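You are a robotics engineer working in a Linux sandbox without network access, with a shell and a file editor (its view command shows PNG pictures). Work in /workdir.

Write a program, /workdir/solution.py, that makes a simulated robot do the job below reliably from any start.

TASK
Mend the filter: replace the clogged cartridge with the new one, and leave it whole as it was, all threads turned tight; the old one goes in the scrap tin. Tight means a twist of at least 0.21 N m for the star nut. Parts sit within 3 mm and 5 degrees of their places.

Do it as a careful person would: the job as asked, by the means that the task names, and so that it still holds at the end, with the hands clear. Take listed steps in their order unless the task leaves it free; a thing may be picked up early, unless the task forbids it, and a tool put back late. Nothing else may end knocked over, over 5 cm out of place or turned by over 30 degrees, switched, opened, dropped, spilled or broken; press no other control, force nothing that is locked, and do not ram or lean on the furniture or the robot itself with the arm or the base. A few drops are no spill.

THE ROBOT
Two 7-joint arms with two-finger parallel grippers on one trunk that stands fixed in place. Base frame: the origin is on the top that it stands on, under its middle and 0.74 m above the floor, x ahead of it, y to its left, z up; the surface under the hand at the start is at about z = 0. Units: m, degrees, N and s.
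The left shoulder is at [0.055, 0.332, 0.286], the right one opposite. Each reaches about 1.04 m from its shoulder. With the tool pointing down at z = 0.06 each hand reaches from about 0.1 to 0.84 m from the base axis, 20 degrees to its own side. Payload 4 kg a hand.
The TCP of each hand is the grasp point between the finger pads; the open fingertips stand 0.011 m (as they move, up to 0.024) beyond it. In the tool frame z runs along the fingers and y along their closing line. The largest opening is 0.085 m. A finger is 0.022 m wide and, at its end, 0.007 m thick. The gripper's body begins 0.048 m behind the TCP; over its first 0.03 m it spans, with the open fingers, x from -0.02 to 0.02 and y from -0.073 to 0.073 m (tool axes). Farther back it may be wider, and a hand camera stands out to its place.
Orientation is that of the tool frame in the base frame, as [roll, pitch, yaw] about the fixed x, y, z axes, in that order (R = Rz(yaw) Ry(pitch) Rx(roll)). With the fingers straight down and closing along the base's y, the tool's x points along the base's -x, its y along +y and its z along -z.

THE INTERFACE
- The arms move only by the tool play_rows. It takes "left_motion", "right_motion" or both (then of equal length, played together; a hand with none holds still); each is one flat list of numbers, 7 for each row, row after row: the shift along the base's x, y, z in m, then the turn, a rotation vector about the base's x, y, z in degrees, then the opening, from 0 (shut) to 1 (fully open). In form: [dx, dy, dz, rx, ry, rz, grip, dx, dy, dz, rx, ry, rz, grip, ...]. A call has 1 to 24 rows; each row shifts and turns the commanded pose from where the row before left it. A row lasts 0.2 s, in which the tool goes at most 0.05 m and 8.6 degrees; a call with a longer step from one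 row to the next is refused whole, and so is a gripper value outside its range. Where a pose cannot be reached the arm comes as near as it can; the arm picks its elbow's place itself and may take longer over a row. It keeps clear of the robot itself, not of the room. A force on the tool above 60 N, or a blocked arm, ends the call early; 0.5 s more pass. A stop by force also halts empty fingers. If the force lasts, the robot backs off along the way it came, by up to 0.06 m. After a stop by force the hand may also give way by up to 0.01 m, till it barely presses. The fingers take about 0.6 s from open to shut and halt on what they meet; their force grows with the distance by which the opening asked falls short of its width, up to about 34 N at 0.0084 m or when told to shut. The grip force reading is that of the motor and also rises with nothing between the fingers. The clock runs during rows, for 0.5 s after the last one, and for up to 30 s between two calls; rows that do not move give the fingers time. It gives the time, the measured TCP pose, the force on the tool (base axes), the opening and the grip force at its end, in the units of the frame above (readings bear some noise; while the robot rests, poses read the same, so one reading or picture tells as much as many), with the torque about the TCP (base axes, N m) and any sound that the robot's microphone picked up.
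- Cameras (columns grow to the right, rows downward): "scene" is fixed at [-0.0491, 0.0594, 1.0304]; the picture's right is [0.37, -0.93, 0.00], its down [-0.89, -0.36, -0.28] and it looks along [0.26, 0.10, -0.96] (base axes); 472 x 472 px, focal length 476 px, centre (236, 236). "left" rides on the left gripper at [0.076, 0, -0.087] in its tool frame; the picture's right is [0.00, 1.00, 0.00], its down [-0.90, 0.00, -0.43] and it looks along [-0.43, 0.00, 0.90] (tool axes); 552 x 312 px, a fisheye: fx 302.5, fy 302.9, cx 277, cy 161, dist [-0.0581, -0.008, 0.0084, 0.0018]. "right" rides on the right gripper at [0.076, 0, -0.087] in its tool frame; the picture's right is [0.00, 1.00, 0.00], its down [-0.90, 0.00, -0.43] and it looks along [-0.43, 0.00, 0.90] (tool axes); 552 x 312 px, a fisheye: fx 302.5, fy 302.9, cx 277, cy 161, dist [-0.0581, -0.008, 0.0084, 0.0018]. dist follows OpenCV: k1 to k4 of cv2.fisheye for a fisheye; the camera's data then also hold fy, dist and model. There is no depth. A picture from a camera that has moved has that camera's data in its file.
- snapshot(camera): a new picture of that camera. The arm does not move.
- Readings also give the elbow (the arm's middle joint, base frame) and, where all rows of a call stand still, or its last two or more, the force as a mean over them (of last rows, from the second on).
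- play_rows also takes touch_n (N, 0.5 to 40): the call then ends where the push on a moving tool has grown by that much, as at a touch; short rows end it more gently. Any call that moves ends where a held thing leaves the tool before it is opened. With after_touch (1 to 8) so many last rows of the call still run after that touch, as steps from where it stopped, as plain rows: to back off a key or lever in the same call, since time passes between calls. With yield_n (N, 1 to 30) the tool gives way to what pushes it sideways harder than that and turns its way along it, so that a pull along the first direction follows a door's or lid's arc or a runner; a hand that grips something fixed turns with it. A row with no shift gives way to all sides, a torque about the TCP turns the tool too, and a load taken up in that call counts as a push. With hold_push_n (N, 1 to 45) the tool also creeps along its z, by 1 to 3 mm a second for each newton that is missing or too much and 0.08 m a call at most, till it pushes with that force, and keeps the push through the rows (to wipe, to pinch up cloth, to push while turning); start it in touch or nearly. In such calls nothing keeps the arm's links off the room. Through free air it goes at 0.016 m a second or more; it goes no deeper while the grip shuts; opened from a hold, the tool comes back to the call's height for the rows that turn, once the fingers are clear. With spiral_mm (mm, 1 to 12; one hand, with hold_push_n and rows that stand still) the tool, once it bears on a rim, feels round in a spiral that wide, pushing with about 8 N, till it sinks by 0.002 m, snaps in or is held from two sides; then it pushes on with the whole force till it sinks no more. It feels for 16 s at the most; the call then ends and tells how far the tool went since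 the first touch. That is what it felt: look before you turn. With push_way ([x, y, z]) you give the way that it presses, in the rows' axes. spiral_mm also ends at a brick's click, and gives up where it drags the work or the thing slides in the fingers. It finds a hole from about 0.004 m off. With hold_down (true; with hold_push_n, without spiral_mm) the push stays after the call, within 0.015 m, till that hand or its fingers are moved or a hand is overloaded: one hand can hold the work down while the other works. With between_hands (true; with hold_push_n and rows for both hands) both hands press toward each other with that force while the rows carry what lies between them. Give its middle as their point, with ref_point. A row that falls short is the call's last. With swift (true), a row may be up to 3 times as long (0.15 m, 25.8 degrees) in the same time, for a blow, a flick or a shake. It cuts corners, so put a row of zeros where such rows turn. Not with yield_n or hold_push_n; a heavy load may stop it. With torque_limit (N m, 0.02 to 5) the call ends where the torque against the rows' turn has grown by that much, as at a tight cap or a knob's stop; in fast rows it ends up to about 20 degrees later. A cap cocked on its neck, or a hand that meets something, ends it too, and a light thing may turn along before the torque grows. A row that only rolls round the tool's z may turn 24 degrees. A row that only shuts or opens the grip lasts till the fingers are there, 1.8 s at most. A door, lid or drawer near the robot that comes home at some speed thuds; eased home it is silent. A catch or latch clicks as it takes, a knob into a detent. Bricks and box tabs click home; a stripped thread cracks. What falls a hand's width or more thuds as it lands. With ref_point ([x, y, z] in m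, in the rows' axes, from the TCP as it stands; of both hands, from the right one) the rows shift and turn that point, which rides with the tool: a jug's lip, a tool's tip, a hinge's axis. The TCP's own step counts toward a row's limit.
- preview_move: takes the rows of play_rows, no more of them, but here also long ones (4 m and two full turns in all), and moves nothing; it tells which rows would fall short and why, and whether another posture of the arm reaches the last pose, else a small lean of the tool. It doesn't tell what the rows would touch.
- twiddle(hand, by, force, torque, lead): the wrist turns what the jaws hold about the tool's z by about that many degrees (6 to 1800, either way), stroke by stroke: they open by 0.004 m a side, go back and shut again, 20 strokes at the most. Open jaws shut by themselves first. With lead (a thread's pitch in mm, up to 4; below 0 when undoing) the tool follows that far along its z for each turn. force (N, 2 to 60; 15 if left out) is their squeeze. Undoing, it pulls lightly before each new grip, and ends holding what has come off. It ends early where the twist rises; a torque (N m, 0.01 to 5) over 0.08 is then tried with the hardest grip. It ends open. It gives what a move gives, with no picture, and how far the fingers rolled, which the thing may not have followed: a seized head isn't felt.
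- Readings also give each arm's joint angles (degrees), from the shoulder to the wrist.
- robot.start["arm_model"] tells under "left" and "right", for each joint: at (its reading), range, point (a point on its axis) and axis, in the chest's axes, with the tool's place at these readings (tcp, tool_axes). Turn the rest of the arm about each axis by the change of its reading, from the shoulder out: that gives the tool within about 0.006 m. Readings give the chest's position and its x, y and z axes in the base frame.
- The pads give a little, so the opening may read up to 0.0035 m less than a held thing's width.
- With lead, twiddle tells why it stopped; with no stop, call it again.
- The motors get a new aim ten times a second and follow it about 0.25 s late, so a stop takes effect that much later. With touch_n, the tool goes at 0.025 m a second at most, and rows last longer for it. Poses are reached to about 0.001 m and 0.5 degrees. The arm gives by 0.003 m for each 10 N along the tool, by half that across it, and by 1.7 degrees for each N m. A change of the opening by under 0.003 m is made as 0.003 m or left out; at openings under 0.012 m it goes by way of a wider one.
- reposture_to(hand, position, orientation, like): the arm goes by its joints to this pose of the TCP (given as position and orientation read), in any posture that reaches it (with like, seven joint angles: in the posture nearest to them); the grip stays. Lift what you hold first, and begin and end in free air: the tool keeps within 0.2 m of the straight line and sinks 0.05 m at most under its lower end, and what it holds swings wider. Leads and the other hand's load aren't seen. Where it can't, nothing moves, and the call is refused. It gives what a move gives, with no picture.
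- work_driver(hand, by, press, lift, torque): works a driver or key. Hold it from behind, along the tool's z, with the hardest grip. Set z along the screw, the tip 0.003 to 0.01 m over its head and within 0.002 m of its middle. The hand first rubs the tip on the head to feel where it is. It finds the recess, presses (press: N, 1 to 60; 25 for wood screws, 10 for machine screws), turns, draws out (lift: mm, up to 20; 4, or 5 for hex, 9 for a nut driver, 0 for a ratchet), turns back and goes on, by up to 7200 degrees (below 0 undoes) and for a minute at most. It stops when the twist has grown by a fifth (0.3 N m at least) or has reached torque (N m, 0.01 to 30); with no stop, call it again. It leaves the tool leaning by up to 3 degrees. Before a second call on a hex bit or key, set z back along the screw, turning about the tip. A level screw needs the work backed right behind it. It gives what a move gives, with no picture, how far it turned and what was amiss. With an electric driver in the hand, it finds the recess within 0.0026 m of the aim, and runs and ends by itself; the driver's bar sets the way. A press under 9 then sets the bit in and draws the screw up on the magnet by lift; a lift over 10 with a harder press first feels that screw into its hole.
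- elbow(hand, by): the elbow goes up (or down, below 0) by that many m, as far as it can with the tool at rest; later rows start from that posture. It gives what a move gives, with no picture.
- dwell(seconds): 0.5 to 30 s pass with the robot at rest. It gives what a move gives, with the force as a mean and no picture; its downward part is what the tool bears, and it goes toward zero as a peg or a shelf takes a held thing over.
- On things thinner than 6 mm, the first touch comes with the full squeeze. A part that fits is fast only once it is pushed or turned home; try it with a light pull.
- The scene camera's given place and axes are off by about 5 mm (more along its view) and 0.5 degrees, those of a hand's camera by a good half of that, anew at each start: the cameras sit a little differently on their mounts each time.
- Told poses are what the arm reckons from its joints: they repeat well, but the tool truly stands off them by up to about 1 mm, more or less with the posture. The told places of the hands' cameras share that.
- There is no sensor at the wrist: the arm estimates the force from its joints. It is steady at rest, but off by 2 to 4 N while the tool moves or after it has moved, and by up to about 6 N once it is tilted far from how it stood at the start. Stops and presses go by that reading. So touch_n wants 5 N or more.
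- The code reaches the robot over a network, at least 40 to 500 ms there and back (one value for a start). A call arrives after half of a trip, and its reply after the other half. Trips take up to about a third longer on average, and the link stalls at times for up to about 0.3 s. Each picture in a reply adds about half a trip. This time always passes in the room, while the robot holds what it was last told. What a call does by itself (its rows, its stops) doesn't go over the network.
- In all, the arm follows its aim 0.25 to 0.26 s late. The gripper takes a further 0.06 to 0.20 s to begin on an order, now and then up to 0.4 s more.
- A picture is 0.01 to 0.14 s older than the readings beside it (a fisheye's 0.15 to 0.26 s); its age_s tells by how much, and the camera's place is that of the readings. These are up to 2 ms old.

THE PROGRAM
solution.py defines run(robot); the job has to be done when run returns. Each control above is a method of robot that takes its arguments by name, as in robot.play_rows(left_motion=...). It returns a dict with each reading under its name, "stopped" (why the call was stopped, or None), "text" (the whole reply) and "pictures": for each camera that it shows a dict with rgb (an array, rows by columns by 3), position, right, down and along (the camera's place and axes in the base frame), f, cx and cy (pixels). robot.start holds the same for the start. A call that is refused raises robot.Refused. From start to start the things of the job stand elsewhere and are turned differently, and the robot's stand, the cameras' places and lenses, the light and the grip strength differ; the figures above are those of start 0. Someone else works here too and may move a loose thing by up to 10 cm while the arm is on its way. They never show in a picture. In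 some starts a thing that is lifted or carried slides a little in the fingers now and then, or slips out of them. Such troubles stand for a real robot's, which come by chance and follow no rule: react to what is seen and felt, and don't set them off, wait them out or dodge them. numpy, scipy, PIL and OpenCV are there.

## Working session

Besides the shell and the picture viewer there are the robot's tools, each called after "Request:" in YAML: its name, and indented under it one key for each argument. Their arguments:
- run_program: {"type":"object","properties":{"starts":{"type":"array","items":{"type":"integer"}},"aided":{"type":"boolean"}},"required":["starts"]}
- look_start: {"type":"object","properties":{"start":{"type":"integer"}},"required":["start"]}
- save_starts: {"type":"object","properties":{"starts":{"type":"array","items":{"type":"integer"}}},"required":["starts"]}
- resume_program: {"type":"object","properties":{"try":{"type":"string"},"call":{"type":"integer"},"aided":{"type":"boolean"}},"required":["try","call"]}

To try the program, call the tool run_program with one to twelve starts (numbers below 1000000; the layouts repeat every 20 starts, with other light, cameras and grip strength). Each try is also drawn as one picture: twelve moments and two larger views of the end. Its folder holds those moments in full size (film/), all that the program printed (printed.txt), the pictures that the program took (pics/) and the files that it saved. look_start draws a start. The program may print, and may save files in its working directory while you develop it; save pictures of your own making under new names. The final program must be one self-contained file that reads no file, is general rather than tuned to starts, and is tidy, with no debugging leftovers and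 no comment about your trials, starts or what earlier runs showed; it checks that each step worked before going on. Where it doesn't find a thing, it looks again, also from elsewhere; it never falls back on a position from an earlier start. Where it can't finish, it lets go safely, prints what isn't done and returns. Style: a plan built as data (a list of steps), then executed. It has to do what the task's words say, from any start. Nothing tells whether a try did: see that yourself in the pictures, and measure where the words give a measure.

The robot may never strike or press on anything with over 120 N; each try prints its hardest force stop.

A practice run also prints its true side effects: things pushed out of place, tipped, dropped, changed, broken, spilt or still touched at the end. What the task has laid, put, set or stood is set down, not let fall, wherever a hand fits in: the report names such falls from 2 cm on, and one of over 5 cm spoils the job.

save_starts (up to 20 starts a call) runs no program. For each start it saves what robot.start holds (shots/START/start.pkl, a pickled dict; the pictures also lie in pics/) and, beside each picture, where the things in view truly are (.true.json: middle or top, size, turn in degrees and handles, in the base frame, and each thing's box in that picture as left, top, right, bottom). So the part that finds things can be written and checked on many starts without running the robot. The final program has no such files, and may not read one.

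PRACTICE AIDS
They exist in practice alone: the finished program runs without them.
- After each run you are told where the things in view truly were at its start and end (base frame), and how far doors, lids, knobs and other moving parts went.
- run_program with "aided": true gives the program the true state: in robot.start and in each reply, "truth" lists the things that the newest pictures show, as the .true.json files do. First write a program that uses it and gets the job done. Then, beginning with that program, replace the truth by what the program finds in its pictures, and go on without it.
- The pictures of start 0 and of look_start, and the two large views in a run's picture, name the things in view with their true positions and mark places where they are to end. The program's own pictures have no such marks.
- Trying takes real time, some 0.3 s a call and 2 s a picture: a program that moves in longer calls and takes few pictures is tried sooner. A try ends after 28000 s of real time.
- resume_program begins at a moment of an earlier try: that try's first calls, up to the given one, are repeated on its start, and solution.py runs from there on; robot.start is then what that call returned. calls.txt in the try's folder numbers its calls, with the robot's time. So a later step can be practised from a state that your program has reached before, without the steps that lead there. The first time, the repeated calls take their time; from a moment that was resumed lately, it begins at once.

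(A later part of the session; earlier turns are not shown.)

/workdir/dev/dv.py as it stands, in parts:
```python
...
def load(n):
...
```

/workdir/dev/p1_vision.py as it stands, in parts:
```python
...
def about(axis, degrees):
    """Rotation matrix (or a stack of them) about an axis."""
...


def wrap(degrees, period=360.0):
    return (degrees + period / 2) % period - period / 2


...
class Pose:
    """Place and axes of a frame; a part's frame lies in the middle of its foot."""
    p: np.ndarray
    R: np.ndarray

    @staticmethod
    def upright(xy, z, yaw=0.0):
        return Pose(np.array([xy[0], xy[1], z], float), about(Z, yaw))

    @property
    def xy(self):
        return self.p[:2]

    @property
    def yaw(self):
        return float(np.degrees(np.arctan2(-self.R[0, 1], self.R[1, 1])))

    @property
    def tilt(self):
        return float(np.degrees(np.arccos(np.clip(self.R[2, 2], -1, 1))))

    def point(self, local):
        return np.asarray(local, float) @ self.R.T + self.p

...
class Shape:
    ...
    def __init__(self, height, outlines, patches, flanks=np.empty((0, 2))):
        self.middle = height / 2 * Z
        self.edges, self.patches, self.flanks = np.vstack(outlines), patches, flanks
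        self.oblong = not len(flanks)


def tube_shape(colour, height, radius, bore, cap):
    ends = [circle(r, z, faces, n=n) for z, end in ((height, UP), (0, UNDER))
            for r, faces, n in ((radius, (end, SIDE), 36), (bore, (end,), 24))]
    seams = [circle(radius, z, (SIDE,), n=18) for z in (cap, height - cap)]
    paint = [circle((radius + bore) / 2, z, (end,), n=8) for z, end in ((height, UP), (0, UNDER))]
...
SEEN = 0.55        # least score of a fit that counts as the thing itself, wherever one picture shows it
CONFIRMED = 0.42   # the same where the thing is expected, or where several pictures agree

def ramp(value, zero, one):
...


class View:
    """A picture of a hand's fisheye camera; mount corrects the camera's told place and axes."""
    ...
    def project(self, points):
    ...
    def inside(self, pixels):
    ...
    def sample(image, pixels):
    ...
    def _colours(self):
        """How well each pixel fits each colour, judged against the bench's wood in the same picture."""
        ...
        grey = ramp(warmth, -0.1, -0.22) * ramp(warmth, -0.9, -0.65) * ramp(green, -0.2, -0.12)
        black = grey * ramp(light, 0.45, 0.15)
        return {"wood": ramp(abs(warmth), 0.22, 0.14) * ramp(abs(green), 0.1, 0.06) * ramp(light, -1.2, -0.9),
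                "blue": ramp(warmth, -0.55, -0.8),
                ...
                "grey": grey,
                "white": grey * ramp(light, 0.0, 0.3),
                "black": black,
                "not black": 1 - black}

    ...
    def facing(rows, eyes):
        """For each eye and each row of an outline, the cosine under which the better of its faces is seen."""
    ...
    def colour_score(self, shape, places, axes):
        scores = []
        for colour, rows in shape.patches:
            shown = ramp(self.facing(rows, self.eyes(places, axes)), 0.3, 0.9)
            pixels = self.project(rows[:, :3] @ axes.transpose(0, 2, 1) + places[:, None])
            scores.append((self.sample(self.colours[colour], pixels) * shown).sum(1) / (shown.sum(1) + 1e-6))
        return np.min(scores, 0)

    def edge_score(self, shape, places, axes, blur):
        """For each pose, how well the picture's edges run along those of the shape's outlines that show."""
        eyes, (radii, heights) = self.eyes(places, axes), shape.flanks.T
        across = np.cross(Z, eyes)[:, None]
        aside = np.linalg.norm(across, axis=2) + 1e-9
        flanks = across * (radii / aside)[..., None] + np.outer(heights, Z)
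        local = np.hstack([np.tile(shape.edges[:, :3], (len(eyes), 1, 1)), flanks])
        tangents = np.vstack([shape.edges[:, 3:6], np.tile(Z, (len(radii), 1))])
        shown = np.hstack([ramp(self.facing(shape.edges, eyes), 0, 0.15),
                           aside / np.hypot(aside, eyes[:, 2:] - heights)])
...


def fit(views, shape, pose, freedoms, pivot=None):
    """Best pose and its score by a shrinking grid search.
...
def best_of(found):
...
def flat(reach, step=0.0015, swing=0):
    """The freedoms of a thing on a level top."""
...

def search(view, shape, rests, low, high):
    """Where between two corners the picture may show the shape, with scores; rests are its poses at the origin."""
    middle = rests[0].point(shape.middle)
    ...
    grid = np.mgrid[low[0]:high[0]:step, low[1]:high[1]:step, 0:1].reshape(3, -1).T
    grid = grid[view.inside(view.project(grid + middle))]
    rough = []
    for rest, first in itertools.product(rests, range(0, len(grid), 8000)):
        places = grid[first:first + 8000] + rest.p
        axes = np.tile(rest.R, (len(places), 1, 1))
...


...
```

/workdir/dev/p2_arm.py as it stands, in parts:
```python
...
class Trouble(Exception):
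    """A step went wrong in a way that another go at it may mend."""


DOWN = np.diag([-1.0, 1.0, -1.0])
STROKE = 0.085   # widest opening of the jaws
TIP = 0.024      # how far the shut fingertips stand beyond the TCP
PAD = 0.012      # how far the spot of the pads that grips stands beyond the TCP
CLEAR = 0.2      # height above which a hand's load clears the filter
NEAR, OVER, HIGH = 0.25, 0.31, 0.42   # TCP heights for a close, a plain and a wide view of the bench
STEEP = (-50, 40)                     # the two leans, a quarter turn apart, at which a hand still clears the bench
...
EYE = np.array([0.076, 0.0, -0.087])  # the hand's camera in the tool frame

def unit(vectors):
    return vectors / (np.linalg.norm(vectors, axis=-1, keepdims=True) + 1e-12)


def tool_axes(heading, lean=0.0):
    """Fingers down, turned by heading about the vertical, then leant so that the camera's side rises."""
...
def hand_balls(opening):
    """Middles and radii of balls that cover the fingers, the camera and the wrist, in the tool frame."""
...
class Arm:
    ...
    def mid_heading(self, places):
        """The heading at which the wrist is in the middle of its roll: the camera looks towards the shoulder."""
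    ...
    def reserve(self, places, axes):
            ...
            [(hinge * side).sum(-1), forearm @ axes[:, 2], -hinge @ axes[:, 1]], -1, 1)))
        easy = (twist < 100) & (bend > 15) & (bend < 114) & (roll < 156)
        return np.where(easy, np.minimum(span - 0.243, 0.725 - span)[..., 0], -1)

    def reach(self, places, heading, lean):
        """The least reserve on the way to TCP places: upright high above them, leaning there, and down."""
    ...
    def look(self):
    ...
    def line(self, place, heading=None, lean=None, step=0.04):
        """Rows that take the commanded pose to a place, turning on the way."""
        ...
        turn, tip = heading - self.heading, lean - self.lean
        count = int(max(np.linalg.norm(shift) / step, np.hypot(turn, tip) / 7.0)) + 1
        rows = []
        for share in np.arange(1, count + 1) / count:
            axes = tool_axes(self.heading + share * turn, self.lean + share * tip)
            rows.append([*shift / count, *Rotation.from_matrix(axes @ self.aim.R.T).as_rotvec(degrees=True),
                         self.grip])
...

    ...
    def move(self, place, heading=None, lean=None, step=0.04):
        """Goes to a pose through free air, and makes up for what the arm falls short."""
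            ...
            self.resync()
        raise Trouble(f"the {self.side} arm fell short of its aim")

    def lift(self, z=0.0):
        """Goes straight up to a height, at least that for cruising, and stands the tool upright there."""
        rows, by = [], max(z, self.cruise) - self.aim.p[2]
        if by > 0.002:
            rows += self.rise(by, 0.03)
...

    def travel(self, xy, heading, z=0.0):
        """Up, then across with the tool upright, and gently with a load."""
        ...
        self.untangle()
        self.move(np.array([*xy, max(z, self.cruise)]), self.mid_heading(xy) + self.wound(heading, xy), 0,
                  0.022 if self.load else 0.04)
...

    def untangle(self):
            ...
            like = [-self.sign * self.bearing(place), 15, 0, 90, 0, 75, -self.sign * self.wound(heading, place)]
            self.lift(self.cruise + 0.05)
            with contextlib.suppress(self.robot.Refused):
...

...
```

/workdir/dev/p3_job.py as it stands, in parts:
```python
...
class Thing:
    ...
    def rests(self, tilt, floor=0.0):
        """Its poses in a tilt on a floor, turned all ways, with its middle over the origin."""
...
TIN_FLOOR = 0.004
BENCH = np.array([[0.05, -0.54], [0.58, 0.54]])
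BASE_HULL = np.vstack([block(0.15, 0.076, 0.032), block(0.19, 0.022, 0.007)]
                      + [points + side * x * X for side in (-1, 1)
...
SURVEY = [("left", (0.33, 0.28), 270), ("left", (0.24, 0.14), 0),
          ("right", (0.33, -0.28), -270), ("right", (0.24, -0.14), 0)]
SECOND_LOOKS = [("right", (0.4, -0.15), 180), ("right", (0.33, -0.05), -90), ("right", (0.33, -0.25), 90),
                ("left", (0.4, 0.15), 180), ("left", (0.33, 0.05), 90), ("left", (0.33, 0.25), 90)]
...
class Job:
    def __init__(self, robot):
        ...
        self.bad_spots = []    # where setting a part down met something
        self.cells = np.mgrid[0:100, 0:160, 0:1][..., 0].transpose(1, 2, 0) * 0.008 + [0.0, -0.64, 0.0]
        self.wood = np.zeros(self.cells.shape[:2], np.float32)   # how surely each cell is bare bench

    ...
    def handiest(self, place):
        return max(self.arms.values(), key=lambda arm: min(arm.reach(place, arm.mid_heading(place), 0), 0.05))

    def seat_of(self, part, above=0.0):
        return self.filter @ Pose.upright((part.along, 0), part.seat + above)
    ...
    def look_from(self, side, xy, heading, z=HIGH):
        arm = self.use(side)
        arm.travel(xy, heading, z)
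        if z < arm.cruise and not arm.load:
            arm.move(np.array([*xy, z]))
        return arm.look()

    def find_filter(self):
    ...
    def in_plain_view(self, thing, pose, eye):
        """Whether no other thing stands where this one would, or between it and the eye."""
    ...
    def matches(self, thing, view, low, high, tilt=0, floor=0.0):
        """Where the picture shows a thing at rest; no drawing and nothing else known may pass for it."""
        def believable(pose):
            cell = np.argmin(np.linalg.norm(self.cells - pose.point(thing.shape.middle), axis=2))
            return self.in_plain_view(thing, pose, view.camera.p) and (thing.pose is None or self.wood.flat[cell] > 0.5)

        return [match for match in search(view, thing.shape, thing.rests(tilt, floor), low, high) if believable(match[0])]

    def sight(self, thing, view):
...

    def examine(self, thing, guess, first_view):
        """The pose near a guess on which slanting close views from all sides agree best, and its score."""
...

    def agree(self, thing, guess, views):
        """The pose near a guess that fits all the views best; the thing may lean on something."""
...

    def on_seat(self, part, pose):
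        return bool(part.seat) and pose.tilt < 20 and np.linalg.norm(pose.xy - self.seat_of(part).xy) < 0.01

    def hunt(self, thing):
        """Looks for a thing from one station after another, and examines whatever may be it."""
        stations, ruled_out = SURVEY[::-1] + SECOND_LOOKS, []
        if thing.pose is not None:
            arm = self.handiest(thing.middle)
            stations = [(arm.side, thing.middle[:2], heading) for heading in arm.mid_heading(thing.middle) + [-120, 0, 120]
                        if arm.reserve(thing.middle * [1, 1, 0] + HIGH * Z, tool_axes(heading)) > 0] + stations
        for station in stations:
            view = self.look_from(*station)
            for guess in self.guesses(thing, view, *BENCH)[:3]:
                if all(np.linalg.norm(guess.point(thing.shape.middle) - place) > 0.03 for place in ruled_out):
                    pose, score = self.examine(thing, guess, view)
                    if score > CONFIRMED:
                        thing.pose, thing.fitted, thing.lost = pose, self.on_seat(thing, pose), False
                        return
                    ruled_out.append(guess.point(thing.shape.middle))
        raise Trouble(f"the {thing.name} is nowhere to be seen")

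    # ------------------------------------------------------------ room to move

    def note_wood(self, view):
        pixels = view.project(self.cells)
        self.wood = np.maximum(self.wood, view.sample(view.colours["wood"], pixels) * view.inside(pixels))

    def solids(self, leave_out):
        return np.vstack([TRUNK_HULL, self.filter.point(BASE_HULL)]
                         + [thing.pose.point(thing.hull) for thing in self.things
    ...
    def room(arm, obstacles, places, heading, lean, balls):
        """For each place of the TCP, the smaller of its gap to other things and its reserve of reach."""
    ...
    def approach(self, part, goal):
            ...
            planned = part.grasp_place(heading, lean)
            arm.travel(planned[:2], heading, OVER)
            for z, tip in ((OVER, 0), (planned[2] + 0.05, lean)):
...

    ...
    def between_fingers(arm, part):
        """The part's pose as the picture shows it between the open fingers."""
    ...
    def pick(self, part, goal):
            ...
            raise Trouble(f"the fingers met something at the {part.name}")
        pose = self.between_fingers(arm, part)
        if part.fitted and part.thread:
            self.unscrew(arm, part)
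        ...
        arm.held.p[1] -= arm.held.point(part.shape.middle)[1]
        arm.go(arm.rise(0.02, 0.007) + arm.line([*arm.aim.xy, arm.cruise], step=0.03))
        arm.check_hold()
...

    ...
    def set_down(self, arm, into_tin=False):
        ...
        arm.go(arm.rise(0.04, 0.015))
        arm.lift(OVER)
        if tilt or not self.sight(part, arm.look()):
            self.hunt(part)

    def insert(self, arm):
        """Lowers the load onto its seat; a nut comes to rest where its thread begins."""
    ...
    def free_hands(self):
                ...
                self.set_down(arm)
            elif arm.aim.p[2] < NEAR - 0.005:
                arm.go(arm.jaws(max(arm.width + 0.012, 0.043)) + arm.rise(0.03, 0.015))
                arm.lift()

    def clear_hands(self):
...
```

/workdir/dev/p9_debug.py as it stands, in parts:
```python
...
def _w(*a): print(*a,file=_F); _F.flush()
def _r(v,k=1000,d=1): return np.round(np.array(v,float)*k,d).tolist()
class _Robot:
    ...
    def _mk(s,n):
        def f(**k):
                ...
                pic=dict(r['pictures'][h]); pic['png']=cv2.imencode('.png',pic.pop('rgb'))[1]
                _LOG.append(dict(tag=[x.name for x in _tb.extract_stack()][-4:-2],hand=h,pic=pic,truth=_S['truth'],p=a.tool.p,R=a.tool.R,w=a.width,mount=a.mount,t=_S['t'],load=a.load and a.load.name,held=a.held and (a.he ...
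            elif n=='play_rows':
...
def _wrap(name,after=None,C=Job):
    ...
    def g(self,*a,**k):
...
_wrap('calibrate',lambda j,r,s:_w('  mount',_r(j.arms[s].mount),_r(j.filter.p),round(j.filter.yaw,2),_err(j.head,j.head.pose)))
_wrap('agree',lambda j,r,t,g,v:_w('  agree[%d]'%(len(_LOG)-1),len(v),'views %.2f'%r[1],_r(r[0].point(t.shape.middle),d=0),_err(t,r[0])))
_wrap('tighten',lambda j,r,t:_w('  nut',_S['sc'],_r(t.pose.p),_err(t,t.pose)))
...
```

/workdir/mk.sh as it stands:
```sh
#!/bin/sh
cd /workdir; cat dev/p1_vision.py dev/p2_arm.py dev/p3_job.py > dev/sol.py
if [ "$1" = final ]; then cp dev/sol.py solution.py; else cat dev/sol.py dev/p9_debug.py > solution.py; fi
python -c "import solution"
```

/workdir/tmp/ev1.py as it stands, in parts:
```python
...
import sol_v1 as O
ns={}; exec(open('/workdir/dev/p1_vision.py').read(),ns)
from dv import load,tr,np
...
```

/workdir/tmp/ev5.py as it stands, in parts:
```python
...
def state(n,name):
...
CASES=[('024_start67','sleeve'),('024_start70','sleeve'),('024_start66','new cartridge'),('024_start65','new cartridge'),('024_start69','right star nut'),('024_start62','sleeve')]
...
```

```bash
cd /workdir; cp dev/p1_vision.py dev/v2_p1.py; cp dev/p2_arm.py dev/v2_p2.py; cp dev/p3_job.py dev/v2_p3.py
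python - <<'E'
import re
def sub(path, pairs):
    s=open(path).read()
    for a,b in pairs:
        assert s.count(a)==1,(path,a[:60],s.count(a))
        s=s.replace(a,b)
    open(path,'w').write(s)

sub('dev/p1_vision.py',[
('''        self.oblong = not len(flanks)
''','''        self.oblong = not len(flanks)

    def flank_points(self, eyes, spread=1.0):
        """For each eye, the points of the flanks as it sees them, or points that much farther from the axis."""
        radii, heights = self.flanks.T
        return unit(np.cross(Z, eyes))[:, None] * spread * radii[:, None] + np.outer(heights, Z)
'''),
('''def wrap(degrees''','''def unit(vectors):
    return vectors / (np.linalg.norm(vectors, axis=-1, keepdims=True) + 1e-12)


def wrap(degrees'''),
('''                "black": black,
                "not black": 1 - black}''','''                "black": grey * ramp(light, 0.45, 0.15)}'''),
('''        black = grey * ramp(light, 0.45, 0.15)
''',''),
('''        scores = []
        for colour, rows in shape.patches:
            shown = ramp(self.facing(rows, self.eyes(places, axes)), 0.3, 0.9)
            pixels = self.project(rows[:, :3] @ axes.transpose(0, 2, 1) + places[:, None])
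            scores.append((self.sample(self.colours[colour], pixels) * shown).sum(1) / (shown.sum(1) + 1e-6))
        return np.min(scores, 0)
''','''        """For each pose, how well the colours fit, from 0 to 1; up to twice that where they end at the flanks."""
        def tint(colour, local):
            return self.sample(self.colours[colour], self.project(local @ axes.transpose(0, 2, 1) + places[:, None]))

        eyes, scores = self.eyes(places, axes), []
        for colour, rows in shape.patches:
            shown = ramp(self.facing(rows, eyes), 0.3, 0.9)
            scores.append((tint(colour, rows[:, :3]) * shown).sum(1) / (shown.sum(1) + 1e-6))
        spill = 1 if shape.oblong else tint(shape.patches[0][0], shape.flank_points(eyes, 1.4)[:, ::3]).mean(1)
        return np.min(scores, 0) * (2 - spill)
'''),
('''        eyes, (radii, heights) = self.eyes(places, axes), shape.flanks.T
        across = np.cross(Z, eyes)[:, None]
        aside = np.linalg.norm(across, axis=2) + 1e-9
        flanks = across * (radii / aside)[..., None] + np.outer(heights, Z)
        local = np.hstack([np.tile(shape.edges[:, :3], (len(eyes), 1, 1)), flanks])
        tangents = np.vstack([shape.edges[:, 3:6], np.tile(Z, (len(radii), 1))])
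''','''        eyes, heights = self.eyes(places, axes), shape.flanks[:, 1]
        aside = np.linalg.norm(eyes[:, :2], axis=1, keepdims=True)
        local = np.hstack([np.tile(shape.edges[:, :3], (len(eyes), 1, 1)), shape.flank_points(eyes)])
        tangents = np.vstack([shape.edges[:, 3:6], np.tile(Z, (len(heights), 1))])
'''),
('''def search(view, shape, rests, low, high):
    """Where between two corners the picture may show the shape, with scores; rests are its poses at the origin."""''',
'''def search(view, shape, rests, low, high, possible=None):
    """Where between two corners the picture may show the shape, with scores.

    rests are its poses at the origin; possible tells which places of its middle are worth a look.
    """'''),
('''    grid = grid[view.inside(view.project(grid + middle))]
''','''    grid = grid[view.inside(view.project(grid + middle))]
    if possible:
        grid = grid[possible(grid + middle)]
'''),
])
sub('dev/p2_arm.py',[
('''def unit(vectors):
    return vectors / (np.linalg.norm(vectors, axis=-1, keepdims=True) + 1e-12)


''',''),
('''CLEAR = 0.2      # height above which a hand's load clears the filter
''',''),
('''    """A step went wrong in a way that another go at it may mend."""
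''','''    """A step went wrong in a way that another go at it may mend."""


class OutOfReach(Trouble):
    """The arm did not get to a pose, though nothing touched it."""
'''),
('''    @property
    def cruise(self):
        """The least height of the TCP for going across the bench."""
        return CLEAR + self.held.point(self.load.hull)[:, 2].max() if self.load else NEAR

''',''),
('''        easy = (twist < 100) & (bend > 15) & (bend < 114) & (roll < 156)
''','''        apart = np.linalg.norm(places[..., :2] - self.shoulder[:2] * [1, -1], axis=-1) > 0.25
        easy = (twist < 100) & (bend > 15) & (bend < 114) & (roll < 156) & apart
'''),
('''        count = int(max(np.linalg.norm(shift) / step, np.hypot(turn, tip) / 7.0)) + 1
''','''        skew = Rotation.from_matrix(self.aim.R @ tool_axes(self.heading, self.lean).T).as_rotvec(degrees=True)
        count = int(max(np.linalg.norm(shift) / step, (np.hypot(turn, tip) + np.linalg.norm(skew)) / 7.0)) + 1
'''),
('''            axes = tool_axes(self.heading + share * turn, self.lean + share * tip)
''','''            axes = about(skew, 1 - share) @ tool_axes(self.heading + share * turn, self.lean + share * tip)
'''),
('''        raise Trouble(f"the {self.side} arm fell short of its aim")''','''        raise OutOfReach(f"the {self.side} arm fell short of its aim")'''),
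('''    def lift(self, z=0.0):
        """Goes straight up to a height, at least that for cruising, and stands the tool upright there."""
        rows, by = [], max(z, self.cruise) - self.aim.p[2]
''','''    def lift(self, z=OVER):
        """Goes straight up to a height, and stands the tool upright there."""
        rows, by = [], z - self.aim.p[2]
'''),
('''    def travel(self, xy, heading, z=0.0):''','''    def travel(self, xy, heading, z=OVER):'''),
('''np.array([*xy, max(z, self.cruise)])''','''np.array([*xy, z])'''),
('''self.lift(self.cruise + 0.05)''','''self.lift(OVER + 0.05)'''),
])
sub('dev/p3_job.py',[
('''        return max(self.arms.values(), key=lambda arm: min(arm.reach(place, arm.mid_heading(place), 0), 0.05))
''','''        return max(self.arms.values(), key=lambda arm: min(arm.reach(place, arm.mid_heading(place), 0), 0.05)
                   - 0.02 * np.linalg.norm(place - arm.shoulder))
'''),
('''        arm.travel(xy, heading, z)
        if z < arm.cruise and not arm.load:
            arm.move(np.array([*xy, z]))
        return arm.look()
''','''        arm.travel(xy, heading, max(z, OVER))
        if z < OVER and not arm.load:
            arm.move(np.array([*xy, z]))
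        return arm.look()

    def look_round(self, stations):
        """The views from those of the stations that an arm gets to."""
        views = []
        for station in stations:
            with contextlib.suppress(OutOfReach):
                views.append(self.look_from(*station))
        return views
'''),
('''        def believable(pose):
            cell = np.argmin(np.linalg.norm(self.cells - pose.point(thing.shape.middle), axis=2))
            return self.in_plain_view(thing, pose, view.camera.p) and (thing.pose is None or self.wood.flat[cell] > 0.5)

        return [match for match in search(view, thing.shape, thing.rests(tilt, floor), low, high) if believable(match[0])]
''','''        def possible(middles):
            free = cKDTree(self.solids(thing)).query(middles, distance_upper_bound=0.01)[0] > 0.008
            bare = self.wood[tuple(np.round((middles - self.cells[0, 0])[:, :2].T / CELL).astype(int))] > 0.5
            return free & (bare | (thing.pose is None))

        found = search(view, thing.shape, thing.rests(tilt, floor), low, high, possible)
        return [(pose, score) for pose, score in found if self.in_plain_view(thing, pose, view.camera.p)]
'''),
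('''transpose(1, 2, 0) * 0.008 + [0.0, -0.64, 0.0]''','''transpose(1, 2, 0) * CELL + [0.0, -0.64, 0.0]'''),
('''BENCH = np.array([[0.05, -0.54], [0.58, 0.54]])
''','''CELL = 0.008       # of the map of the bench
BENCH = np.array([[0.05, -0.54], [0.58, 0.54]])      # corners of the stretch in which things are looked for
STATIONS = np.array([[0.18, -0.5], [0.5, 0.5]])      # and of that which they are looked at from
'''),
('''arm.travel(planned[:2], heading, OVER)''','''arm.travel(planned[:2], heading)'''),
('''arm.line([*arm.aim.xy, arm.cruise], step=0.03)''','''arm.line([*arm.aim.xy, OVER], step=0.03)'''),
('''        arm.lift(OVER)
''','''        arm.lift()
'''),
('''        pose = self.between_fingers(arm, part)
        if part.fitted and part.thread:''','''        sticks_out = part.pose.tilt > 20 and not part.thread
        pose = part.pose if sticks_out else self.between_fingers(arm, part)
        if part.fitted and part.thread:'''),
('''elif arm.aim.p[2] < NEAR - 0.005:''','''elif arm.aim.p[2] < OVER - 0.005:'''),
])
s=open('dev/p3_job.py').read()
a=s.index('    def examine('); b=s.index('    def on_seat(')
s=s[:a]+'''    def close_stations(self, thing, guess):
        """Stations for slanting views of a guess from all sides, as low as there is room for."""
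        middle, stations = guess.point(thing.shape.middle), []
        arm, obstacles = self.handiest(middle), self.obstacles(thing)
        for heading in arm.mid_heading(middle) + np.array([-135, -45, 45, 135]):
            axes = tool_axes(heading)
            for z in (min(middle[2] + 9 * thing.shape.middle[2], NEAR), NEAR, OVER):
                xy = np.clip(middle[:2] + 0.45 * max(z - middle[2], 0) * axes[:2, 0], *STATIONS)
                place = np.array([*xy, z])
                if self.room(arm, obstacles, place, heading, 0, hand_balls(arm.width)) > 0.02 and (
                        self.on_seat(thing, guess) or self.in_plain_view(thing, guess, place + axes @ EYE)):
                    stations.append((arm.side, xy, heading, z))
                    break
        return stations

    @staticmethod
    def witnesses(thing, guess, views):
        """The two views that bear a guess out best, and their mean score."""
        scores = np.array([fit([view], thing.shape, guess, flat(0.006, 0.003))[1] for view in views])
        best = np.argsort(-scores)[:2]
        return [views[index] for index in best], scores[best].mean()

    def examine(self, thing, guess, far_views):
        """The pose near a guess on which close views agree best, and its score; the thing may lean on something."""
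        middle = guess.point(thing.shape.middle)
        views = self.look_round(self.close_stations(thing, guess))
        views = [view for view in views if view.inside(view.project(middle))]
        views += far_views[:1 if views else 2]
        seeds = [guess] + [pose for view in views
                           for pose in self.guesses(thing, view, middle[:2] - 0.05, middle[:2] + 0.05)[:6]]
        pose, score = best_of([fit(views, thing.shape, seed, flat(0.006, 0.002, 8)) for seed in seeds])
        askew = fit(views, thing.shape, pose, flat(0.006, 0.003, 6) + [("shift", Z, 0.012, 0.004),
                                                                      ("turn", pose.R[:, 1], 21, 7)])
        return best_of([(pose, score), (askew[0], askew[1] - 0.05)])

'''+s[b:]
a=s.index('    def hunt('); b=s.index('    # ------------------------------------------------------------ room to move')
s=s[:a]+'''    def hunt(self, thing):
        """Looks for a thing from one round of stations after another, and examines whatever may be it."""
        rounds, views, guesses, ruled_out = [SURVEY[::-1], SECOND_LOOKS], [], [], []
        if thing.pose is not None:
            place = np.array([*np.clip(thing.middle[:2], *STATIONS), HIGH])
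            arm = self.handiest(place)
            rounds.insert(0, [(arm.side, place[:2], heading) for heading in arm.mid_heading(place) + [-120, 0, 120]])
        for stations in rounds:
            for view in self.look_round(stations):
                views.append(view)
                guesses += self.guesses(thing, view, *BENCH)[:6]
            judged = [(guess, *self.witnesses(thing, guess, views)) for guess in guesses]
            allowed = len(ruled_out) + 2
            for guess, far_views, merit in sorted(judged, key=lambda entry: -entry[2]):
                middle = guess.point(thing.shape.middle)
                if merit < CONFIRMED or len(ruled_out) == allowed:
                    break
                if all(np.linalg.norm(middle - place) > 0.03 for place in ruled_out):
                    pose, score = self.examine(thing, guess, far_views)
                    if score > SEEN:
                        thing.pose, thing.fitted, thing.lost = pose, self.on_seat(thing, pose), False
                        return
                    ruled_out.append(middle)
        raise Trouble(f"the {thing.name} is nowhere to be seen")

'''+s[b:]
open('dev/p3_job.py','w').write(s)
s=open('dev/p9_debug.py').read()
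s=s.replace("_wrap('agree',lambda j,r,t,g,v:_w('  agree[%d]'%(len(_LOG)-1),len(v),'views %.2f'%r[1],","_wrap('examine',lambda j,r,t,g,v:_w('  examine[%d]'%(len(_LOG)-1),_r(g.point(t.shape.middle),d=0),'%.2f'%r[1],")
s=s.replace("tag=[x.name for x in _tb.extract_stack()][-4:-2]","tag=[x.name for x in _tb.extract_stack() if x.name not in('g','f','look','look_from','look_round')][-2:]")
open('dev/p9_debug.py','w').write(s)
s=open('dev/t4.py').read(); s=s.replace('z=0.0','z=OVER'); open('dev/t4.py','w').write(s)
E
./mk.sh; cat tmp/ev1.py; grep -n cruise dev/p*.py
```

```text
# scores and errors of the local fit for upright parts: old against new model
import sys,glob,importlib.util; sys.path.insert(0,'/workdir/dev')
import sol_v1 as O
ns={}; exec(open('/workdir/dev/p1_vision.py').read(),ns)
from dv import load,tr,np
import collections
K={'star nut':'NUT_SHAPE','filter head':'HEAD_SHAPE','clear sleeve':'SLEEVE_SHAPE','clogged cartridge':'OLD_SHAPE','new cartridge':'NEW_SHAPE'}
S=collections.defaultdict(list)
for n in sys.argv[1:]:
    for i,l in enumerate(load(n)):
        tag=l['tag'][-1]
        if tag not in('approach','take','check_hold','set_down','tighten'): continue
        T=[t for t in l['truth'] if t['name'] in K and np.linalg.norm(np.array(t['centre'][:2])-l['p'][:2])<0.025 and t['tilt']<8]
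        if not T: continue
        t=max(T,key=lambda t:t['foot_top_z'][1]); c=np.array(t['centre']); h=l['p'][2]-t['foot_top_z'][1]
        key=(t['name'],'hold' if tag=='check_hold' else 'far' if h>0.1 else 'near' if h>0.03 else 'grasp','on' if t['foot_top_z'][0]>0.02 and tag!='check_hold' else '')
        r=[]
        for M in (O.__dict__,ns):
            v=M['View'](l['pic'],l['mount']); p0=M['Pose'].upright(c,t['foot_top_z'][0],t['yaw'])
            p,s=M['fit']([v],M[K[t['name']]],p0,M['flat'](0.006)); r+=[s,1000*np.linalg.norm(p.xy-c[:2])]
        S[key].append(r)
for k in sorted(S):
    a=np.array(S[k]); print('%-38s n%3d old %.2f min %.2f e %.1f/%.1f | new %.2f min %.2f e %.1f/%.1f'%(' '.join(k),len(a),*[x for j in(0,2) for x in(a[:,j].mean(),a[:,j].min(),a[:,j+1].mean(),a[:,j+1].max())]))
```

```bash
cd /workdir; cat > tmp/ev8.py <<'E'
# scores of the local fit, thing present / thing absent: before and after the halo
import sys,glob; sys.path.insert(0,'/workdir/dev')
A={}; exec(open('/workdir/dev/v2_p1.py').read(),A)
B={}; exec(open('/workdir/dev/p1_vision.py').read(),B)
from dv import load,tr,np
import collections
K={'star nut':'NUT_SHAPE','filter head':'HEAD_SHAPE','clear sleeve':'SLEEVE_SHAPE','clogged cartridge':'OLD_SHAPE','new cartridge':'NEW_SHAPE'}
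S=collections.defaultdict(list); N=collections.defaultdict(list)
for n in sys.argv[1:]:
    for i,l in enumerate(load(n)):
        tag=l['tag'][-1]
        if tag not in('approach','take','check_hold','set_down','tighten','between_fingers','pick','insert'): continue
        T=[t for t in l['truth'] if t['name'] in K and np.linalg.norm(np.array(t['centre'][:2])-l['p'][:2])<0.025 and t['tilt']<8]
        if not T: continue
        t=max(T,key=lambda t:t['foot_top_z'][1]); c=np.array(t['centre']); h=l['p'][2]-t['foot_top_z'][1]
        key=(t['name'],'hold' if tag=='check_hold' else 'far' if h>0.1 else 'near' if h>0.03 else 'grasp','on' if t['foot_top_z'][0]>0.02 and tag!='check_hold' else '')
        r=[];q=[]
        for M in (A,B):
            v=M['View'](l['pic'],l['mount']); p0=M['Pose'].upright(c,t['foot_top_z'][0],t['yaw'])
            p,s=M['fit']([v],M[K[t['name']]],p0,M['flat'](0.006)); r+=[s,1000*np.linalg.norm(p.xy-c[:2])]
            q.append(max(M['fit']([v],M[K[t['name']]],M['Pose'].upright(c[:2]+d,t['foot_top_z'][0],t['yaw']),M['flat'](0.006))[1] for d in ([.025,0],[-.025,0],[0,.025])))
        S[key].append(r+q)
for k in sorted(S):
    a=np.array(S[k]); print('%-28s n%3d old %.2f min %.2f e %.1f/%.1f | new %.2f min %.2f e %.1f/%.1f | off max %.2f %.2f'%(' '.join(k),len(a),*[x for j in(0,2) for x in(a[:,j].mean(),a[:,j].min(),a[:,j+1].mean(),a[:,j+1].max())],a[:,4].max(),a[:,5].max()))
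E
(python tmp/ev8.py 017_start40 017_start41 017_start42 017_start43 017_start47 024_start66 024_start70 > tmp/o1.txt &) ; python tmp/ev7.py | cut -c1-50; sleep 45; cat tmp/o1.txt
```

```text
65 69 z0.42 s 0.62 e2 0.33 e.8 0.36 col 1.32 d [ 0
65 70 z0.22 s 0.72 e2 0.37 e.8 0.32 col 2.00 d [ 0
65 71 z0.22 s 0.69 e2 0.34 e.8 0.33 col 1.78 d [ 0
65 77 z0.42 s 0.51 e2 0.27 e.8 0.32 col 0.94 d [-0
67 41 z0.42 s 0.61 e2 0.20 e.8 0.21 col 1.98 d [ 0
67 42 z0.25 s 0.60 e2 0.17 e.8 0.21 col 1.93 d [ 0
67 44 z0.25 s 0.67 e2 0.41 e.8 0.40 col 1.36 d [ 0
70 64 z0.42 s 0.64 e2 0.22 e.8 0.24 col 1.99 d [ 0
70 67 z0.42 s 0.62 e2 0.24 e.8 0.29 col 1.65 d [ 0
70 72 z0.42 s 0.62 e2 0.20 e.8 0.24 col 1.88 d [ 0
70 73 z0.42 s 0.72 e2 0.24 e.8 0.32 col 2.00 d [ 0
70 78 z0.42 s 0.67 e2 0.27 e.8 0.31 col 1.80 d [ 0
70 96 z0.42 s 0.68 e2 0.23 e.8 0.28 col 2.00 d [ 0
clear sleeve far             n 13 old 0.83 min 0.79 e 1.6/2.8 | new 1.03 min 0.99 e 1.6/2.8 | off max 0.29 0.39
clear sleeve far on          n  7 old 0.81 min 0.78 e 1.3/2.6 | new 1.00 min 0.97 e 1.3/2.6 | off max 0.30 0.39
clear sleeve grasp           n  6 old 0.72 min 0.68 e 0.9/1.6 | new 0.91 min 0.88 e 0.9/1.6 | off max 0.21 0.35
clear sleeve grasp on        n  7 old 0.61 min 0.57 e 0.9/1.8 | new 0.77 min 0.72 e 0.9/1.9 | off max 0.19 0.30
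clear sleeve hold            n 24 old 0.67 min 0.60 e 0.9/1.9 | new 0.84 min 0.73 e 0.9/1.9 | off max 0.24 0.40
clear sleeve near            n  6 old 0.76 min 0.73 e 0.9/1.8 | new 0.96 min 0.93 e 0.9/1.8 | off max 0.20 0.30
clear sleeve near on         n  7 old 0.74 min 0.69 e 0.8/1.7 | new 0.94 min 0.89 e 0.8/1.7 | off max 0.23 0.32
clogged cartridge far        n  6 old 0.86 min 0.84 e 1.1/1.8 | new 1.06 min 1.04 e 1.1/1.8 | off max 0.30 0.43
clogged cartridge far on     n  8 old 0.82 min 0.77 e 1.1/2.0 | new 1.02 min 0.97 e 1.1/2.0 | off max 0.40 0.59
clogged cartridge grasp on   n  6 old 0.69 min 0.59 e 0.9/1.7 | new 0.87 min 0.70 e 0.9/1.7 | off max 0.28 0.48
clogged cartridge hold       n 11 old 0.71 min 0.69 e 0.9/1.4 | new 0.89 min 0.85 e 0.9/1.4 | off max 0.25 0.40
clogged cartridge near on    n  8 old 0.77 min 0.75 e 0.9/1.3 | new 0.97 min 0.95 e 0.9/1.3 | off max 0.31 0.46
filter head far              n 13 old 0.82 min 0.80 e 1.5/2.4 | new 0.82 min 0.80 e 1.5/2.4 | off max 0.42 0.42
filter head far on           n  7 old 0.71 min 0.68 e 1.1/1.8 | new 0.71 min 0.68 e 1.1/1.8 | off max 0.43 0.43
filter head grasp            n  6 old 0.64 min 0.61 e 0.9/1.7 | new 0.64 min 0.61 e 0.9/1.7 | off max 0.39 0.39
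filter head grasp on         n  7 old 0.62 min 0.60 e 0.9/1.4 | new 0.62 min 0.60 e 0.9/1.4 | off max 0.44 0.44
filter head hold             n 24 old 0.64 min 0.56 e 0.7/1.7 | new 0.64 min 0.56 e 0.7/1.7 | off max 0.44 0.44
filter head near             n  6 old 0.78 min 0.76 e 0.9/2.1 | new 0.78 min 0.76 e 0.9/2.1 | off max 0.44 0.44
filter head near on          n  7 old 0.70 min 0.68 e 0.9/1.4 | new 0.70 min 0.68 e 0.9/1.4 | off max 0.44 0.44
new cartridge far            n  6 old 0.80 min 0.77 e 1.2/1.8 | new 1.00 min 0.97 e 1.2/1.8 | off max 0.26 0.34
new cartridge grasp          n  6 old 0.61 min 0.55 e 0.7/1.1 | new 0.79 min 0.69 e 0.7/1.0 | off max 0.17 0.35
new cartridge hold           n 10 old 0.60 min 0.57 e 0.7/1.4 | new 0.76 min 0.70 e 0.7/1.5 | off max 0.18 0.24
new cartridge near           n  6 old 0.69 min 0.67 e 0.7/1.1 | new 0.89 min 0.87 e 0.7/1.1 | off max 0.26 0.33
star nut far                 n 24 old 0.69 min 0.64 e 1.8/2.7 | new 0.84 min 0.79 e 1.8/2.7 | off max 0.13 0.21
star nut far on              n 14 old 0.65 min 0.59 e 1.1/2.3 | new 0.77 min 0.73 e 1.1/2.3 | off max 0.25 0.37
star nut grasp               n 10 old 0.71 min 0.62 e 1.1/1.9 | new 0.89 min 0.73 e 1.1/1.9 | off max 0.23 0.28
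star nut grasp on            n 34 old 0.69 min 0.58 e 0.8/1.5 | new 0.79 min 0.70 e 0.7/1.5 | off max 0.32 0.42
star nut hold                n 46 old 0.76 min 0.67 e 0.9/1.7 | new 0.85 min 0.67 e 0.8/1.8 | off max 0.31 0.46
star nut near                n 11 old 0.74 min 0.70 e 1.1/1.9 | new 0.89 min 0.85 e 1.1/1.9 | off max 0.19 0.24
star nut near on             n 14 old 0.68 min 0.64 e 0.9/1.8 | new 0.80 min 0.77 e 0.9/1.8 | off max 0.23 0.33
```

```bash
cd /workdir; sed -i 's/^CONFIRMED = 0.42 /CONFIRMED = 0.48 /' dev/p1_vision.py; ./mk.sh; cat > tmp/ev9.py <<'E'
import sys,re,time; sys.path.insert(0,'/workdir/dev'); sys.path.insert(0,'/workdir/tmp')
from ev5 import *
for n,name in CASES[int(sys.argv[1])::2]:
    L,J,p,H,c=state(n,name); print(n,name,c)
    V=[];seen=[]
    for i in H:
        if all(np.linalg.norm(L[i]['pic']['position']-np.array(q))>0.02 for q in seen): seen.append(L[i]['pic']['position']); V.append(View(L[i]['pic'],L[i]['mount']))
    t0=time.time(); G=[]
    for k,v in enumerate(V[:7]):
        G+=J.guesses(p,v,*BENCH)[:6]
        if k in(1,2,6) or k==len(V)-1:
            R=sorted([(J.witnesses(p,g,V[:k+1])[1],g) for g in G],key=lambda e:-e[0]); out=[]
            for s,g in R:
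                m=g.point(p.shape.middle)
                if all(np.linalg.norm(m-q)>0.03 for q,_,_ in out): out.append((m,s,g.tilt))
            print('  ',k+1,'views',len(G),'guesses',[('*'*int(np.linalg.norm(m-c)<0.03),np.round(m[:2],2).tolist(),round(float(s),2),round(t)) for m,s,t in out[:4]],'%.0fs'%(time.time()-t0),flush=True)
E
(python tmp/ev9.py 0 > tmp/o1.txt 2>&1 &) ; python tmp/ev9.py 1; sleep 20; cat tmp/o1.txt
```

```text
024_start70 sleeve [ 0.27 -0.32  0.03]
   2 views 7 guesses [('*', [0.27, -0.32], 0.63, 90), ('', [0.28, 0.24], 0.43, 90), ('', [0.31, 0.18], 0.4, 90), ('', [0.41, 0.25], 0.29, 90)] 30s
   3 views 10 guesses [('*', [0.27, -0.32], 0.63, 90), ('', [0.55, -0.32], 0.46, 90), ('', [0.28, 0.24], 0.43, 90), ('', [0.31, 0.18], 0.4, 90)] 35s
   5 views 20 guesses [('*', [0.27, -0.32], 0.69, 90), ('', [0.31, 0.18], 0.49, 90), ('', [0.28, 0.24], 0.49, 90), ('', [0.55, -0.32], 0.46, 90)] 61s
024_start65 new cartridge [ 0.38 -0.09  0.02]
   2 views 12 guesses [('*', [0.38, -0.09], 0.83, 90), ('', [0.38, -0.08], 0.57, 0), ('', [0.37, 0.08], 0.54, 0), ('', [0.38, -0.12], 0.52, 0)] 9s
024_start62 sleeve [0.76 0.25 0.03]
   2 views 10 guesses [('', [0.28, 0.26], 0.47, 90), ('', [0.55, -0.2], 0.44, 90), ('', [0.07, 0.29], 0.42, 90), ('', [0.25, 0.24], 0.42, 90)] 11s
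   3 views 14 guesses [('', [0.25, 0.24], 0.55, 90), ('', [0.29, 0.31], 0.5, 90), ('', [0.55, -0.2], 0.48, 90), ('', [0.28, 0.26], 0.47, 90)] 18s
024_start67 sleeve [ 0.24 -0.14  0.03]
   1 views 2 guesses [('*', [0.24, -0.14], 0.61, 90), ('', [0.52, -0.44], 0.51, 90)] 17s
024_start66 new cartridge [ 0.31 -0.41  0.02]
   2 views 6 guesses [('*', [0.31, -0.41], 0.46, 90), ('', [0.32, -0.37], 0.33, 0), ('', [0.58, 0.01], 0.27, 90)] 11s
   3 views 10 guesses [('*', [0.31, -0.41], 0.8, 90), ('', [0.58, 0.01], 0.51, 90), ('', [0.32, -0.37], 0.48, 0), ('', [0.5, -0.08], 0.45, 90)] 14s
   7 views 30 guesses [('*', [0.31, -0.41], 0.81, 90), ('', [0.34, -0.44], 0.64, 90), ('', [0.37, -0.02], 0.56, 0), ('', [0.34, 0.24], 0.52, 90)] 43s
024_start69 right star nut [0. 0. 0.]
   1 views 6 guesses [('', [0.14, 0.21], 0.69, 90), ('', [0.12, 0.23], 0.67, 90), ('', [0.09, 0.28], 0.66, 90), ('', [0.24, 0.33], 0.65, 45)] 7s
```

Request:
run_program:
  starts: [71,73,74,75,76,77,78,79]
  aided: true

```text
start 71: the program ran to its end; ended at 979 s after 410 calls; force stops 0; side effects: none; picture: runs/025_start71/film.png
truly, at the start (base frame, m): new cartridge middle [0.234, -0.242, 0.049], turned 110.0 degrees; clear sleeve middle [0.36, -0.1, 0.087], turned -90.0 degrees; filter head middle [0.36, -0.1, 0.155], turned -90.0 degrees; star nut middle [0.36, -0.042, 0.163], turned -90.0 degrees; star nut middle [0.36, -0.158, 0.163], turned -90.0 degrees; clogged cartridge middle [0.36, -0.1, 0.087], turned -90.0 degrees; flt scrap top [0.228, 0.16, 0.004], turned -79.0 degrees; wine filter leaflet middle [0.564, -0.148, 0.133], turned -106.0 degrees; scrap tin middle [0.228, 0.16, 0.02], turned -79.0 degrees
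truly, at the end (base frame, m): new cartridge middle [0.36, -0.1, 0.087], turned -160.0 degrees; clear sleeve middle [0.36, -0.1, 0.087], turned -90.0 degrees; filter head middle [0.361, -0.1, 0.156], turned -90.0 degrees; star nut middle [0.36, -0.042, 0.163], turned 41.0 degrees; star nut middle [0.36, -0.158, 0.163], turned 22.0 degrees; clogged cartridge middle [0.228, 0.153, 0.053], turned -30.0 degrees; flt scrap top [0.228, 0.16, 0.004], turned -79.0 degrees
The filter is mended.

start 73: the program ran to its end; ended at 1028 s after 410 calls; force stops 0; side effects: none; picture: runs/025_start73/film.png
truly, at the start (base frame, m): new cartridge middle [0.402, -0.244, 0.049], turned 107.0 degrees; clear sleeve middle [0.31, -0.15, 0.087], turned -90.0 degrees; filter head middle [0.31, -0.15, 0.155], turned -90.0 degrees; star nut middle [0.31, -0.092, 0.163], turned -90.0 degrees; star nut middle [0.31, -0.208, 0.163], turned -90.0 degrees; clogged cartridge middle [0.31, -0.15, 0.087], turned -90.0 degrees; flt scrap top [0.424, 0.18, 0.004], turned -85.0 degrees; wine filter leaflet middle [0.56, -0.248, 0.133], turned -94.0 degrees
truly, at the end (base frame, m): new cartridge middle [0.31, -0.15, 0.087], turned 169.0 degrees; clear sleeve middle [0.31, -0.15, 0.087], turned -91.0 degrees; filter head middle [0.311, -0.15, 0.156], turned -90.0 degrees; star nut middle [0.31, -0.092, 0.163], turned -129.0 degrees; star nut middle [0.31, -0.208, 0.163], turned -23.0 degrees; clogged cartridge middle [0.413, 0.164, 0.053], turned -122.0 degrees; flt scrap top [0.424, 0.18, 0.004], turned -85.0 degrees
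The filter is mended.

start 74: the program ran to its end; ended at 1715 s after 892 calls; force stops 0; side effects: none; picture: runs/025_start74/film.png
truly, at the start (base frame, m): new cartridge middle [0.315, -0.228, 0.049], turned -87.0 degrees; clear sleeve middle [0.31, -0.05, 0.087], turned -90.0 degrees; filter head middle [0.31, -0.05, 0.155], turned -90.0 degrees; star nut middle [0.31, 0.008, 0.163], turned -90.0 degrees; star nut middle [0.31, -0.108, 0.163], turned -90.0 degrees; clogged cartridge middle [0.31, -0.05, 0.087], turned -90.0 degrees; flt scrap top [0.252, 0.269, 0.004], turned -94.0 degrees; wine filter leaflet middle [0.484, -0.182, 0.133], turned -90.0 degrees
truly, at the end (base frame, m): new cartridge middle [0.315, -0.228, 0.049], turned -87.0 degrees; clear sleeve middle [0.246, 0.105, 0.055], turned -90.0 degrees; filter head middle [0.421, 0.181, 0.019], turned -30.0 degrees; star nut middle [0.347, 0.131, 0.009], turned 59.0 degrees; star nut middle [0.41, 0.1, 0.009], turned 3.0 degrees; clogged cartridge middle [0.497, 0.022, 0.049], turned -161.0 degrees; flt scrap top [0.252, 0.269, 0.004], turned -94.0 degrees
put the clogged cartridge in the scrap tin: the clogged cartridge slipped out of the fingers
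put the clogged cartridge in the scrap tin: the clogged cartridge could not be stood up
put the clogged cartridge in the scrap tin: the clogged cartridge slipped out of the fingers
put the clogged cartridge in the scrap tin: the clogged cartridge could not be stood up
Not done: put the clogged cartridge in the scrap tin; fit the new cartridge; fit the sleeve; fit the head; fit the left star nut; fit the right star nut; tighten the right star nut; tighten the left star nut; take the hands clear

start 75: the program ran to its end; ended at 1121 s after 459 calls; force stops 0; side effects: none; picture: runs/025_start75/film.png
truly, at the start (base frame, m): new cartridge middle [0.472, -0.251, 0.049], turned 127.0 degrees; clear sleeve middle [0.31, -0.05, 0.087], turned -90.0 degrees; filter head middle [0.31, -0.05, 0.155], turned -90.0 degrees; star nut middle [0.31, 0.008, 0.163], turned -90.0 degrees; star nut middle [0.31, -0.108, 0.163], turned -90.0 degrees; clogged cartridge middle [0.31, -0.05, 0.087], turned -90.0 degrees; flt scrap top [0.269, 0.126, 0.004], turned -78.0 degrees; wine filter leaflet middle [0.567, 0.067, 0.133], turned -85.0 degrees; scrap tin middle [0.269, 0.126, 0.02], turned -78.0 degrees
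truly, at the end (base frame, m): new cartridge middle [0.31, -0.05, 0.087], turned -143.0 degrees; clear sleeve middle [0.31, -0.05, 0.087], turned -120.0 degrees; filter head middle [0.31, -0.049, 0.156], turned -90.0 degrees; star nut middle [0.31, 0.008, 0.163], turned -2.0 degrees; star nut middle [0.31, -0.108, 0.163], turned 44.0 degrees; clogged cartridge middle [0.273, 0.12, 0.053], turned -120.0 degrees; flt scrap top [0.269, 0.126, 0.004], turned -78.0 degrees
The filter is mended.

start 76: the program ran to its end; ended at 1239 s after 467 calls; force stops 0; side effects: none; picture: runs/025_start76/film.png
truly, at the start (base frame, m): new cartridge middle [0.261, -0.103, 0.049], turned 85.0 degrees; clear sleeve middle [0.36, 0.0, 0.087], turned -90.0 degrees; filter head middle [0.36, 0.0, 0.155], turned -90.0 degrees; star nut middle [0.36, 0.058, 0.163], turned -90.0 degrees; star nut middle [0.36, -0.058, 0.163], turned -90.0 degrees; clogged cartridge middle [0.36, 0.0, 0.087], turned -90.0 degrees; flt scrap top [0.466, 0.311, 0.004], turned -62.0 degrees; wine filter leaflet middle [0.559, -0.049, 0.133], turned -78.0 degrees; scrap tin middle [0.466, 0.311, 0.02], turned -62.0 degrees
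truly, at the end (base frame, m): new cartridge middle [0.36, 0.001, 0.087], turned 115.0 degrees; clear sleeve middle [0.36, 0.0, 0.087], turned -30.0 degrees; filter head middle [0.36, 0.001, 0.156], turned -91.0 degrees; star nut middle [0.36, 0.058, 0.163], turned 40.0 degrees; star nut middle [0.36, -0.058, 0.163], turned 6.0 degrees; clogged cartridge middle [0.465, 0.314, 0.053], turned 0.0 degrees; flt scrap top [0.466, 0.311, 0.004], turned -62.0 degrees
take the sleeve off: the sleeve slipped out of the fingers
The filter is mended.

start 77: the program ran to its end; ended at 1109 s after 425 calls; force stops 0; side effects: none; picture: runs/025_start77/film.png
truly, at the start (base frame, m): new cartridge middle [0.264, -0.21, 0.049], turned -121.0 degrees; clear sleeve middle [0.31, -0.05, 0.087], turned -90.0 degrees; filter head middle [0.31, -0.05, 0.155], turned -90.0 degrees; star nut middle [0.31, 0.008, 0.163], turned -90.0 degrees; star nut middle [0.31, -0.108, 0.163], turned -90.0 degrees; clogged cartridge middle [0.31, -0.05, 0.087], turned -90.0 degrees; flt scrap top [0.237, 0.188, 0.004], turned -61.0 degrees; wine filter leaflet middle [0.551, -0.088, 0.133], turned -90.0 degrees; scrap tin middle [0.237, 0.188, 0.02], turned -61.0 degrees
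truly, at the end (base frame, m): new cartridge middle [0.31, -0.05, 0.087], turned -60.0 degrees; clear sleeve middle [0.31, -0.05, 0.087], turned -90.0 degrees; filter head middle [0.311, -0.05, 0.156], turned -90.0 degrees; star nut middle [0.31, 0.008, 0.163], turned 126.0 degrees; star nut middle [0.31, -0.108, 0.163], turned -46.0 degrees; clogged cartridge middle [0.248, 0.167, 0.053], turned -31.0 degrees; flt scrap top [0.237, 0.188, 0.004], turned -61.0 degrees
The filter is mended.

start 78: the program ran to its end; ended at 1017 s after 427 calls; force stops 0; side effects: none; picture: runs/025_start78/film.png
truly, at the start (base frame, m): new cartridge middle [0.343, -0.089, 0.049], turned 91.0 degrees; clear sleeve middle [0.36, 0.05, 0.087], turned -90.0 degrees; filter head middle [0.36, 0.05, 0.155], turned -90.0 degrees; star nut middle [0.36, 0.108, 0.163], turned -90.0 degrees; star nut middle [0.36, -0.008, 0.163], turned -90.0 degrees; clogged cartridge middle [0.36, 0.05, 0.087], turned -90.0 degrees; flt scrap top [0.389, 0.405, 0.004], turned -56.0 degrees; wine filter leaflet middle [0.606, -0.043, 0.133], turned -98.0 degrees
truly, at the end (base frame, m): new cartridge middle [0.36, 0.05, 0.087], turned 151.0 degrees; clear sleeve middle [0.36, 0.05, 0.087], turned -120.0 degrees; filter head middle [0.361, 0.05, 0.156], turned -90.0 degrees; star nut middle [0.36, 0.108, 0.164], turned 174.0 degrees; star nut middle [0.36, -0.008, 0.163], turned -114.0 degrees; clogged cartridge middle [0.39, 0.4, 0.053], turned 0.0 degrees; flt scrap top [0.389, 0.405, 0.004], turned -56.0 degrees; scrap tin middle [0.389, 0.405, 0.02], turned -56.0 degrees
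The filter is mended.

start 79: the program ran to its end; ended at 985 s after 424 calls; force stops 0; side effects: none; picture: runs/025_start79/film.png
truly, at the start (base frame, m): new cartridge middle [0.253, -0.224, 0.049], turned 39.0 degrees; clear sleeve middle [0.36, 0.1, 0.087], turned -90.0 degrees; filter head middle [0.36, 0.1, 0.155], turned -90.0 degrees; star nut middle [0.36, 0.158, 0.163], turned -90.0 degrees; star nut middle [0.36, 0.042, 0.163], turned -90.0 degrees; clogged cartridge middle [0.36, 0.1, 0.087], turned -90.0 degrees; flt scrap top [0.402, 0.414, 0.004], turned -82.0 degrees; wine filter leaflet middle [0.575, 0.073, 0.133], turned -78.0 degrees
truly, at the end (base frame, m): new cartridge middle [0.361, 0.1, 0.087], turned 99.0 degrees; clear sleeve middle [0.36, 0.101, 0.087], turned -90.0 degrees; filter head middle [0.361, 0.101, 0.156], turned -90.0 degrees; star nut middle [0.36, 0.158, 0.163], turned -69.0 degrees; star nut middle [0.36, 0.042, 0.163], turned 26.0 degrees; clogged cartridge middle [0.401, 0.409, 0.053], turned 30.0 degrees; flt scrap top [0.402, 0.414, 0.004], turned -82.0 degrees; scrap tin middle [0.402, 0.414, 0.02], turned -82.0 degrees
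The filter is mended.
```

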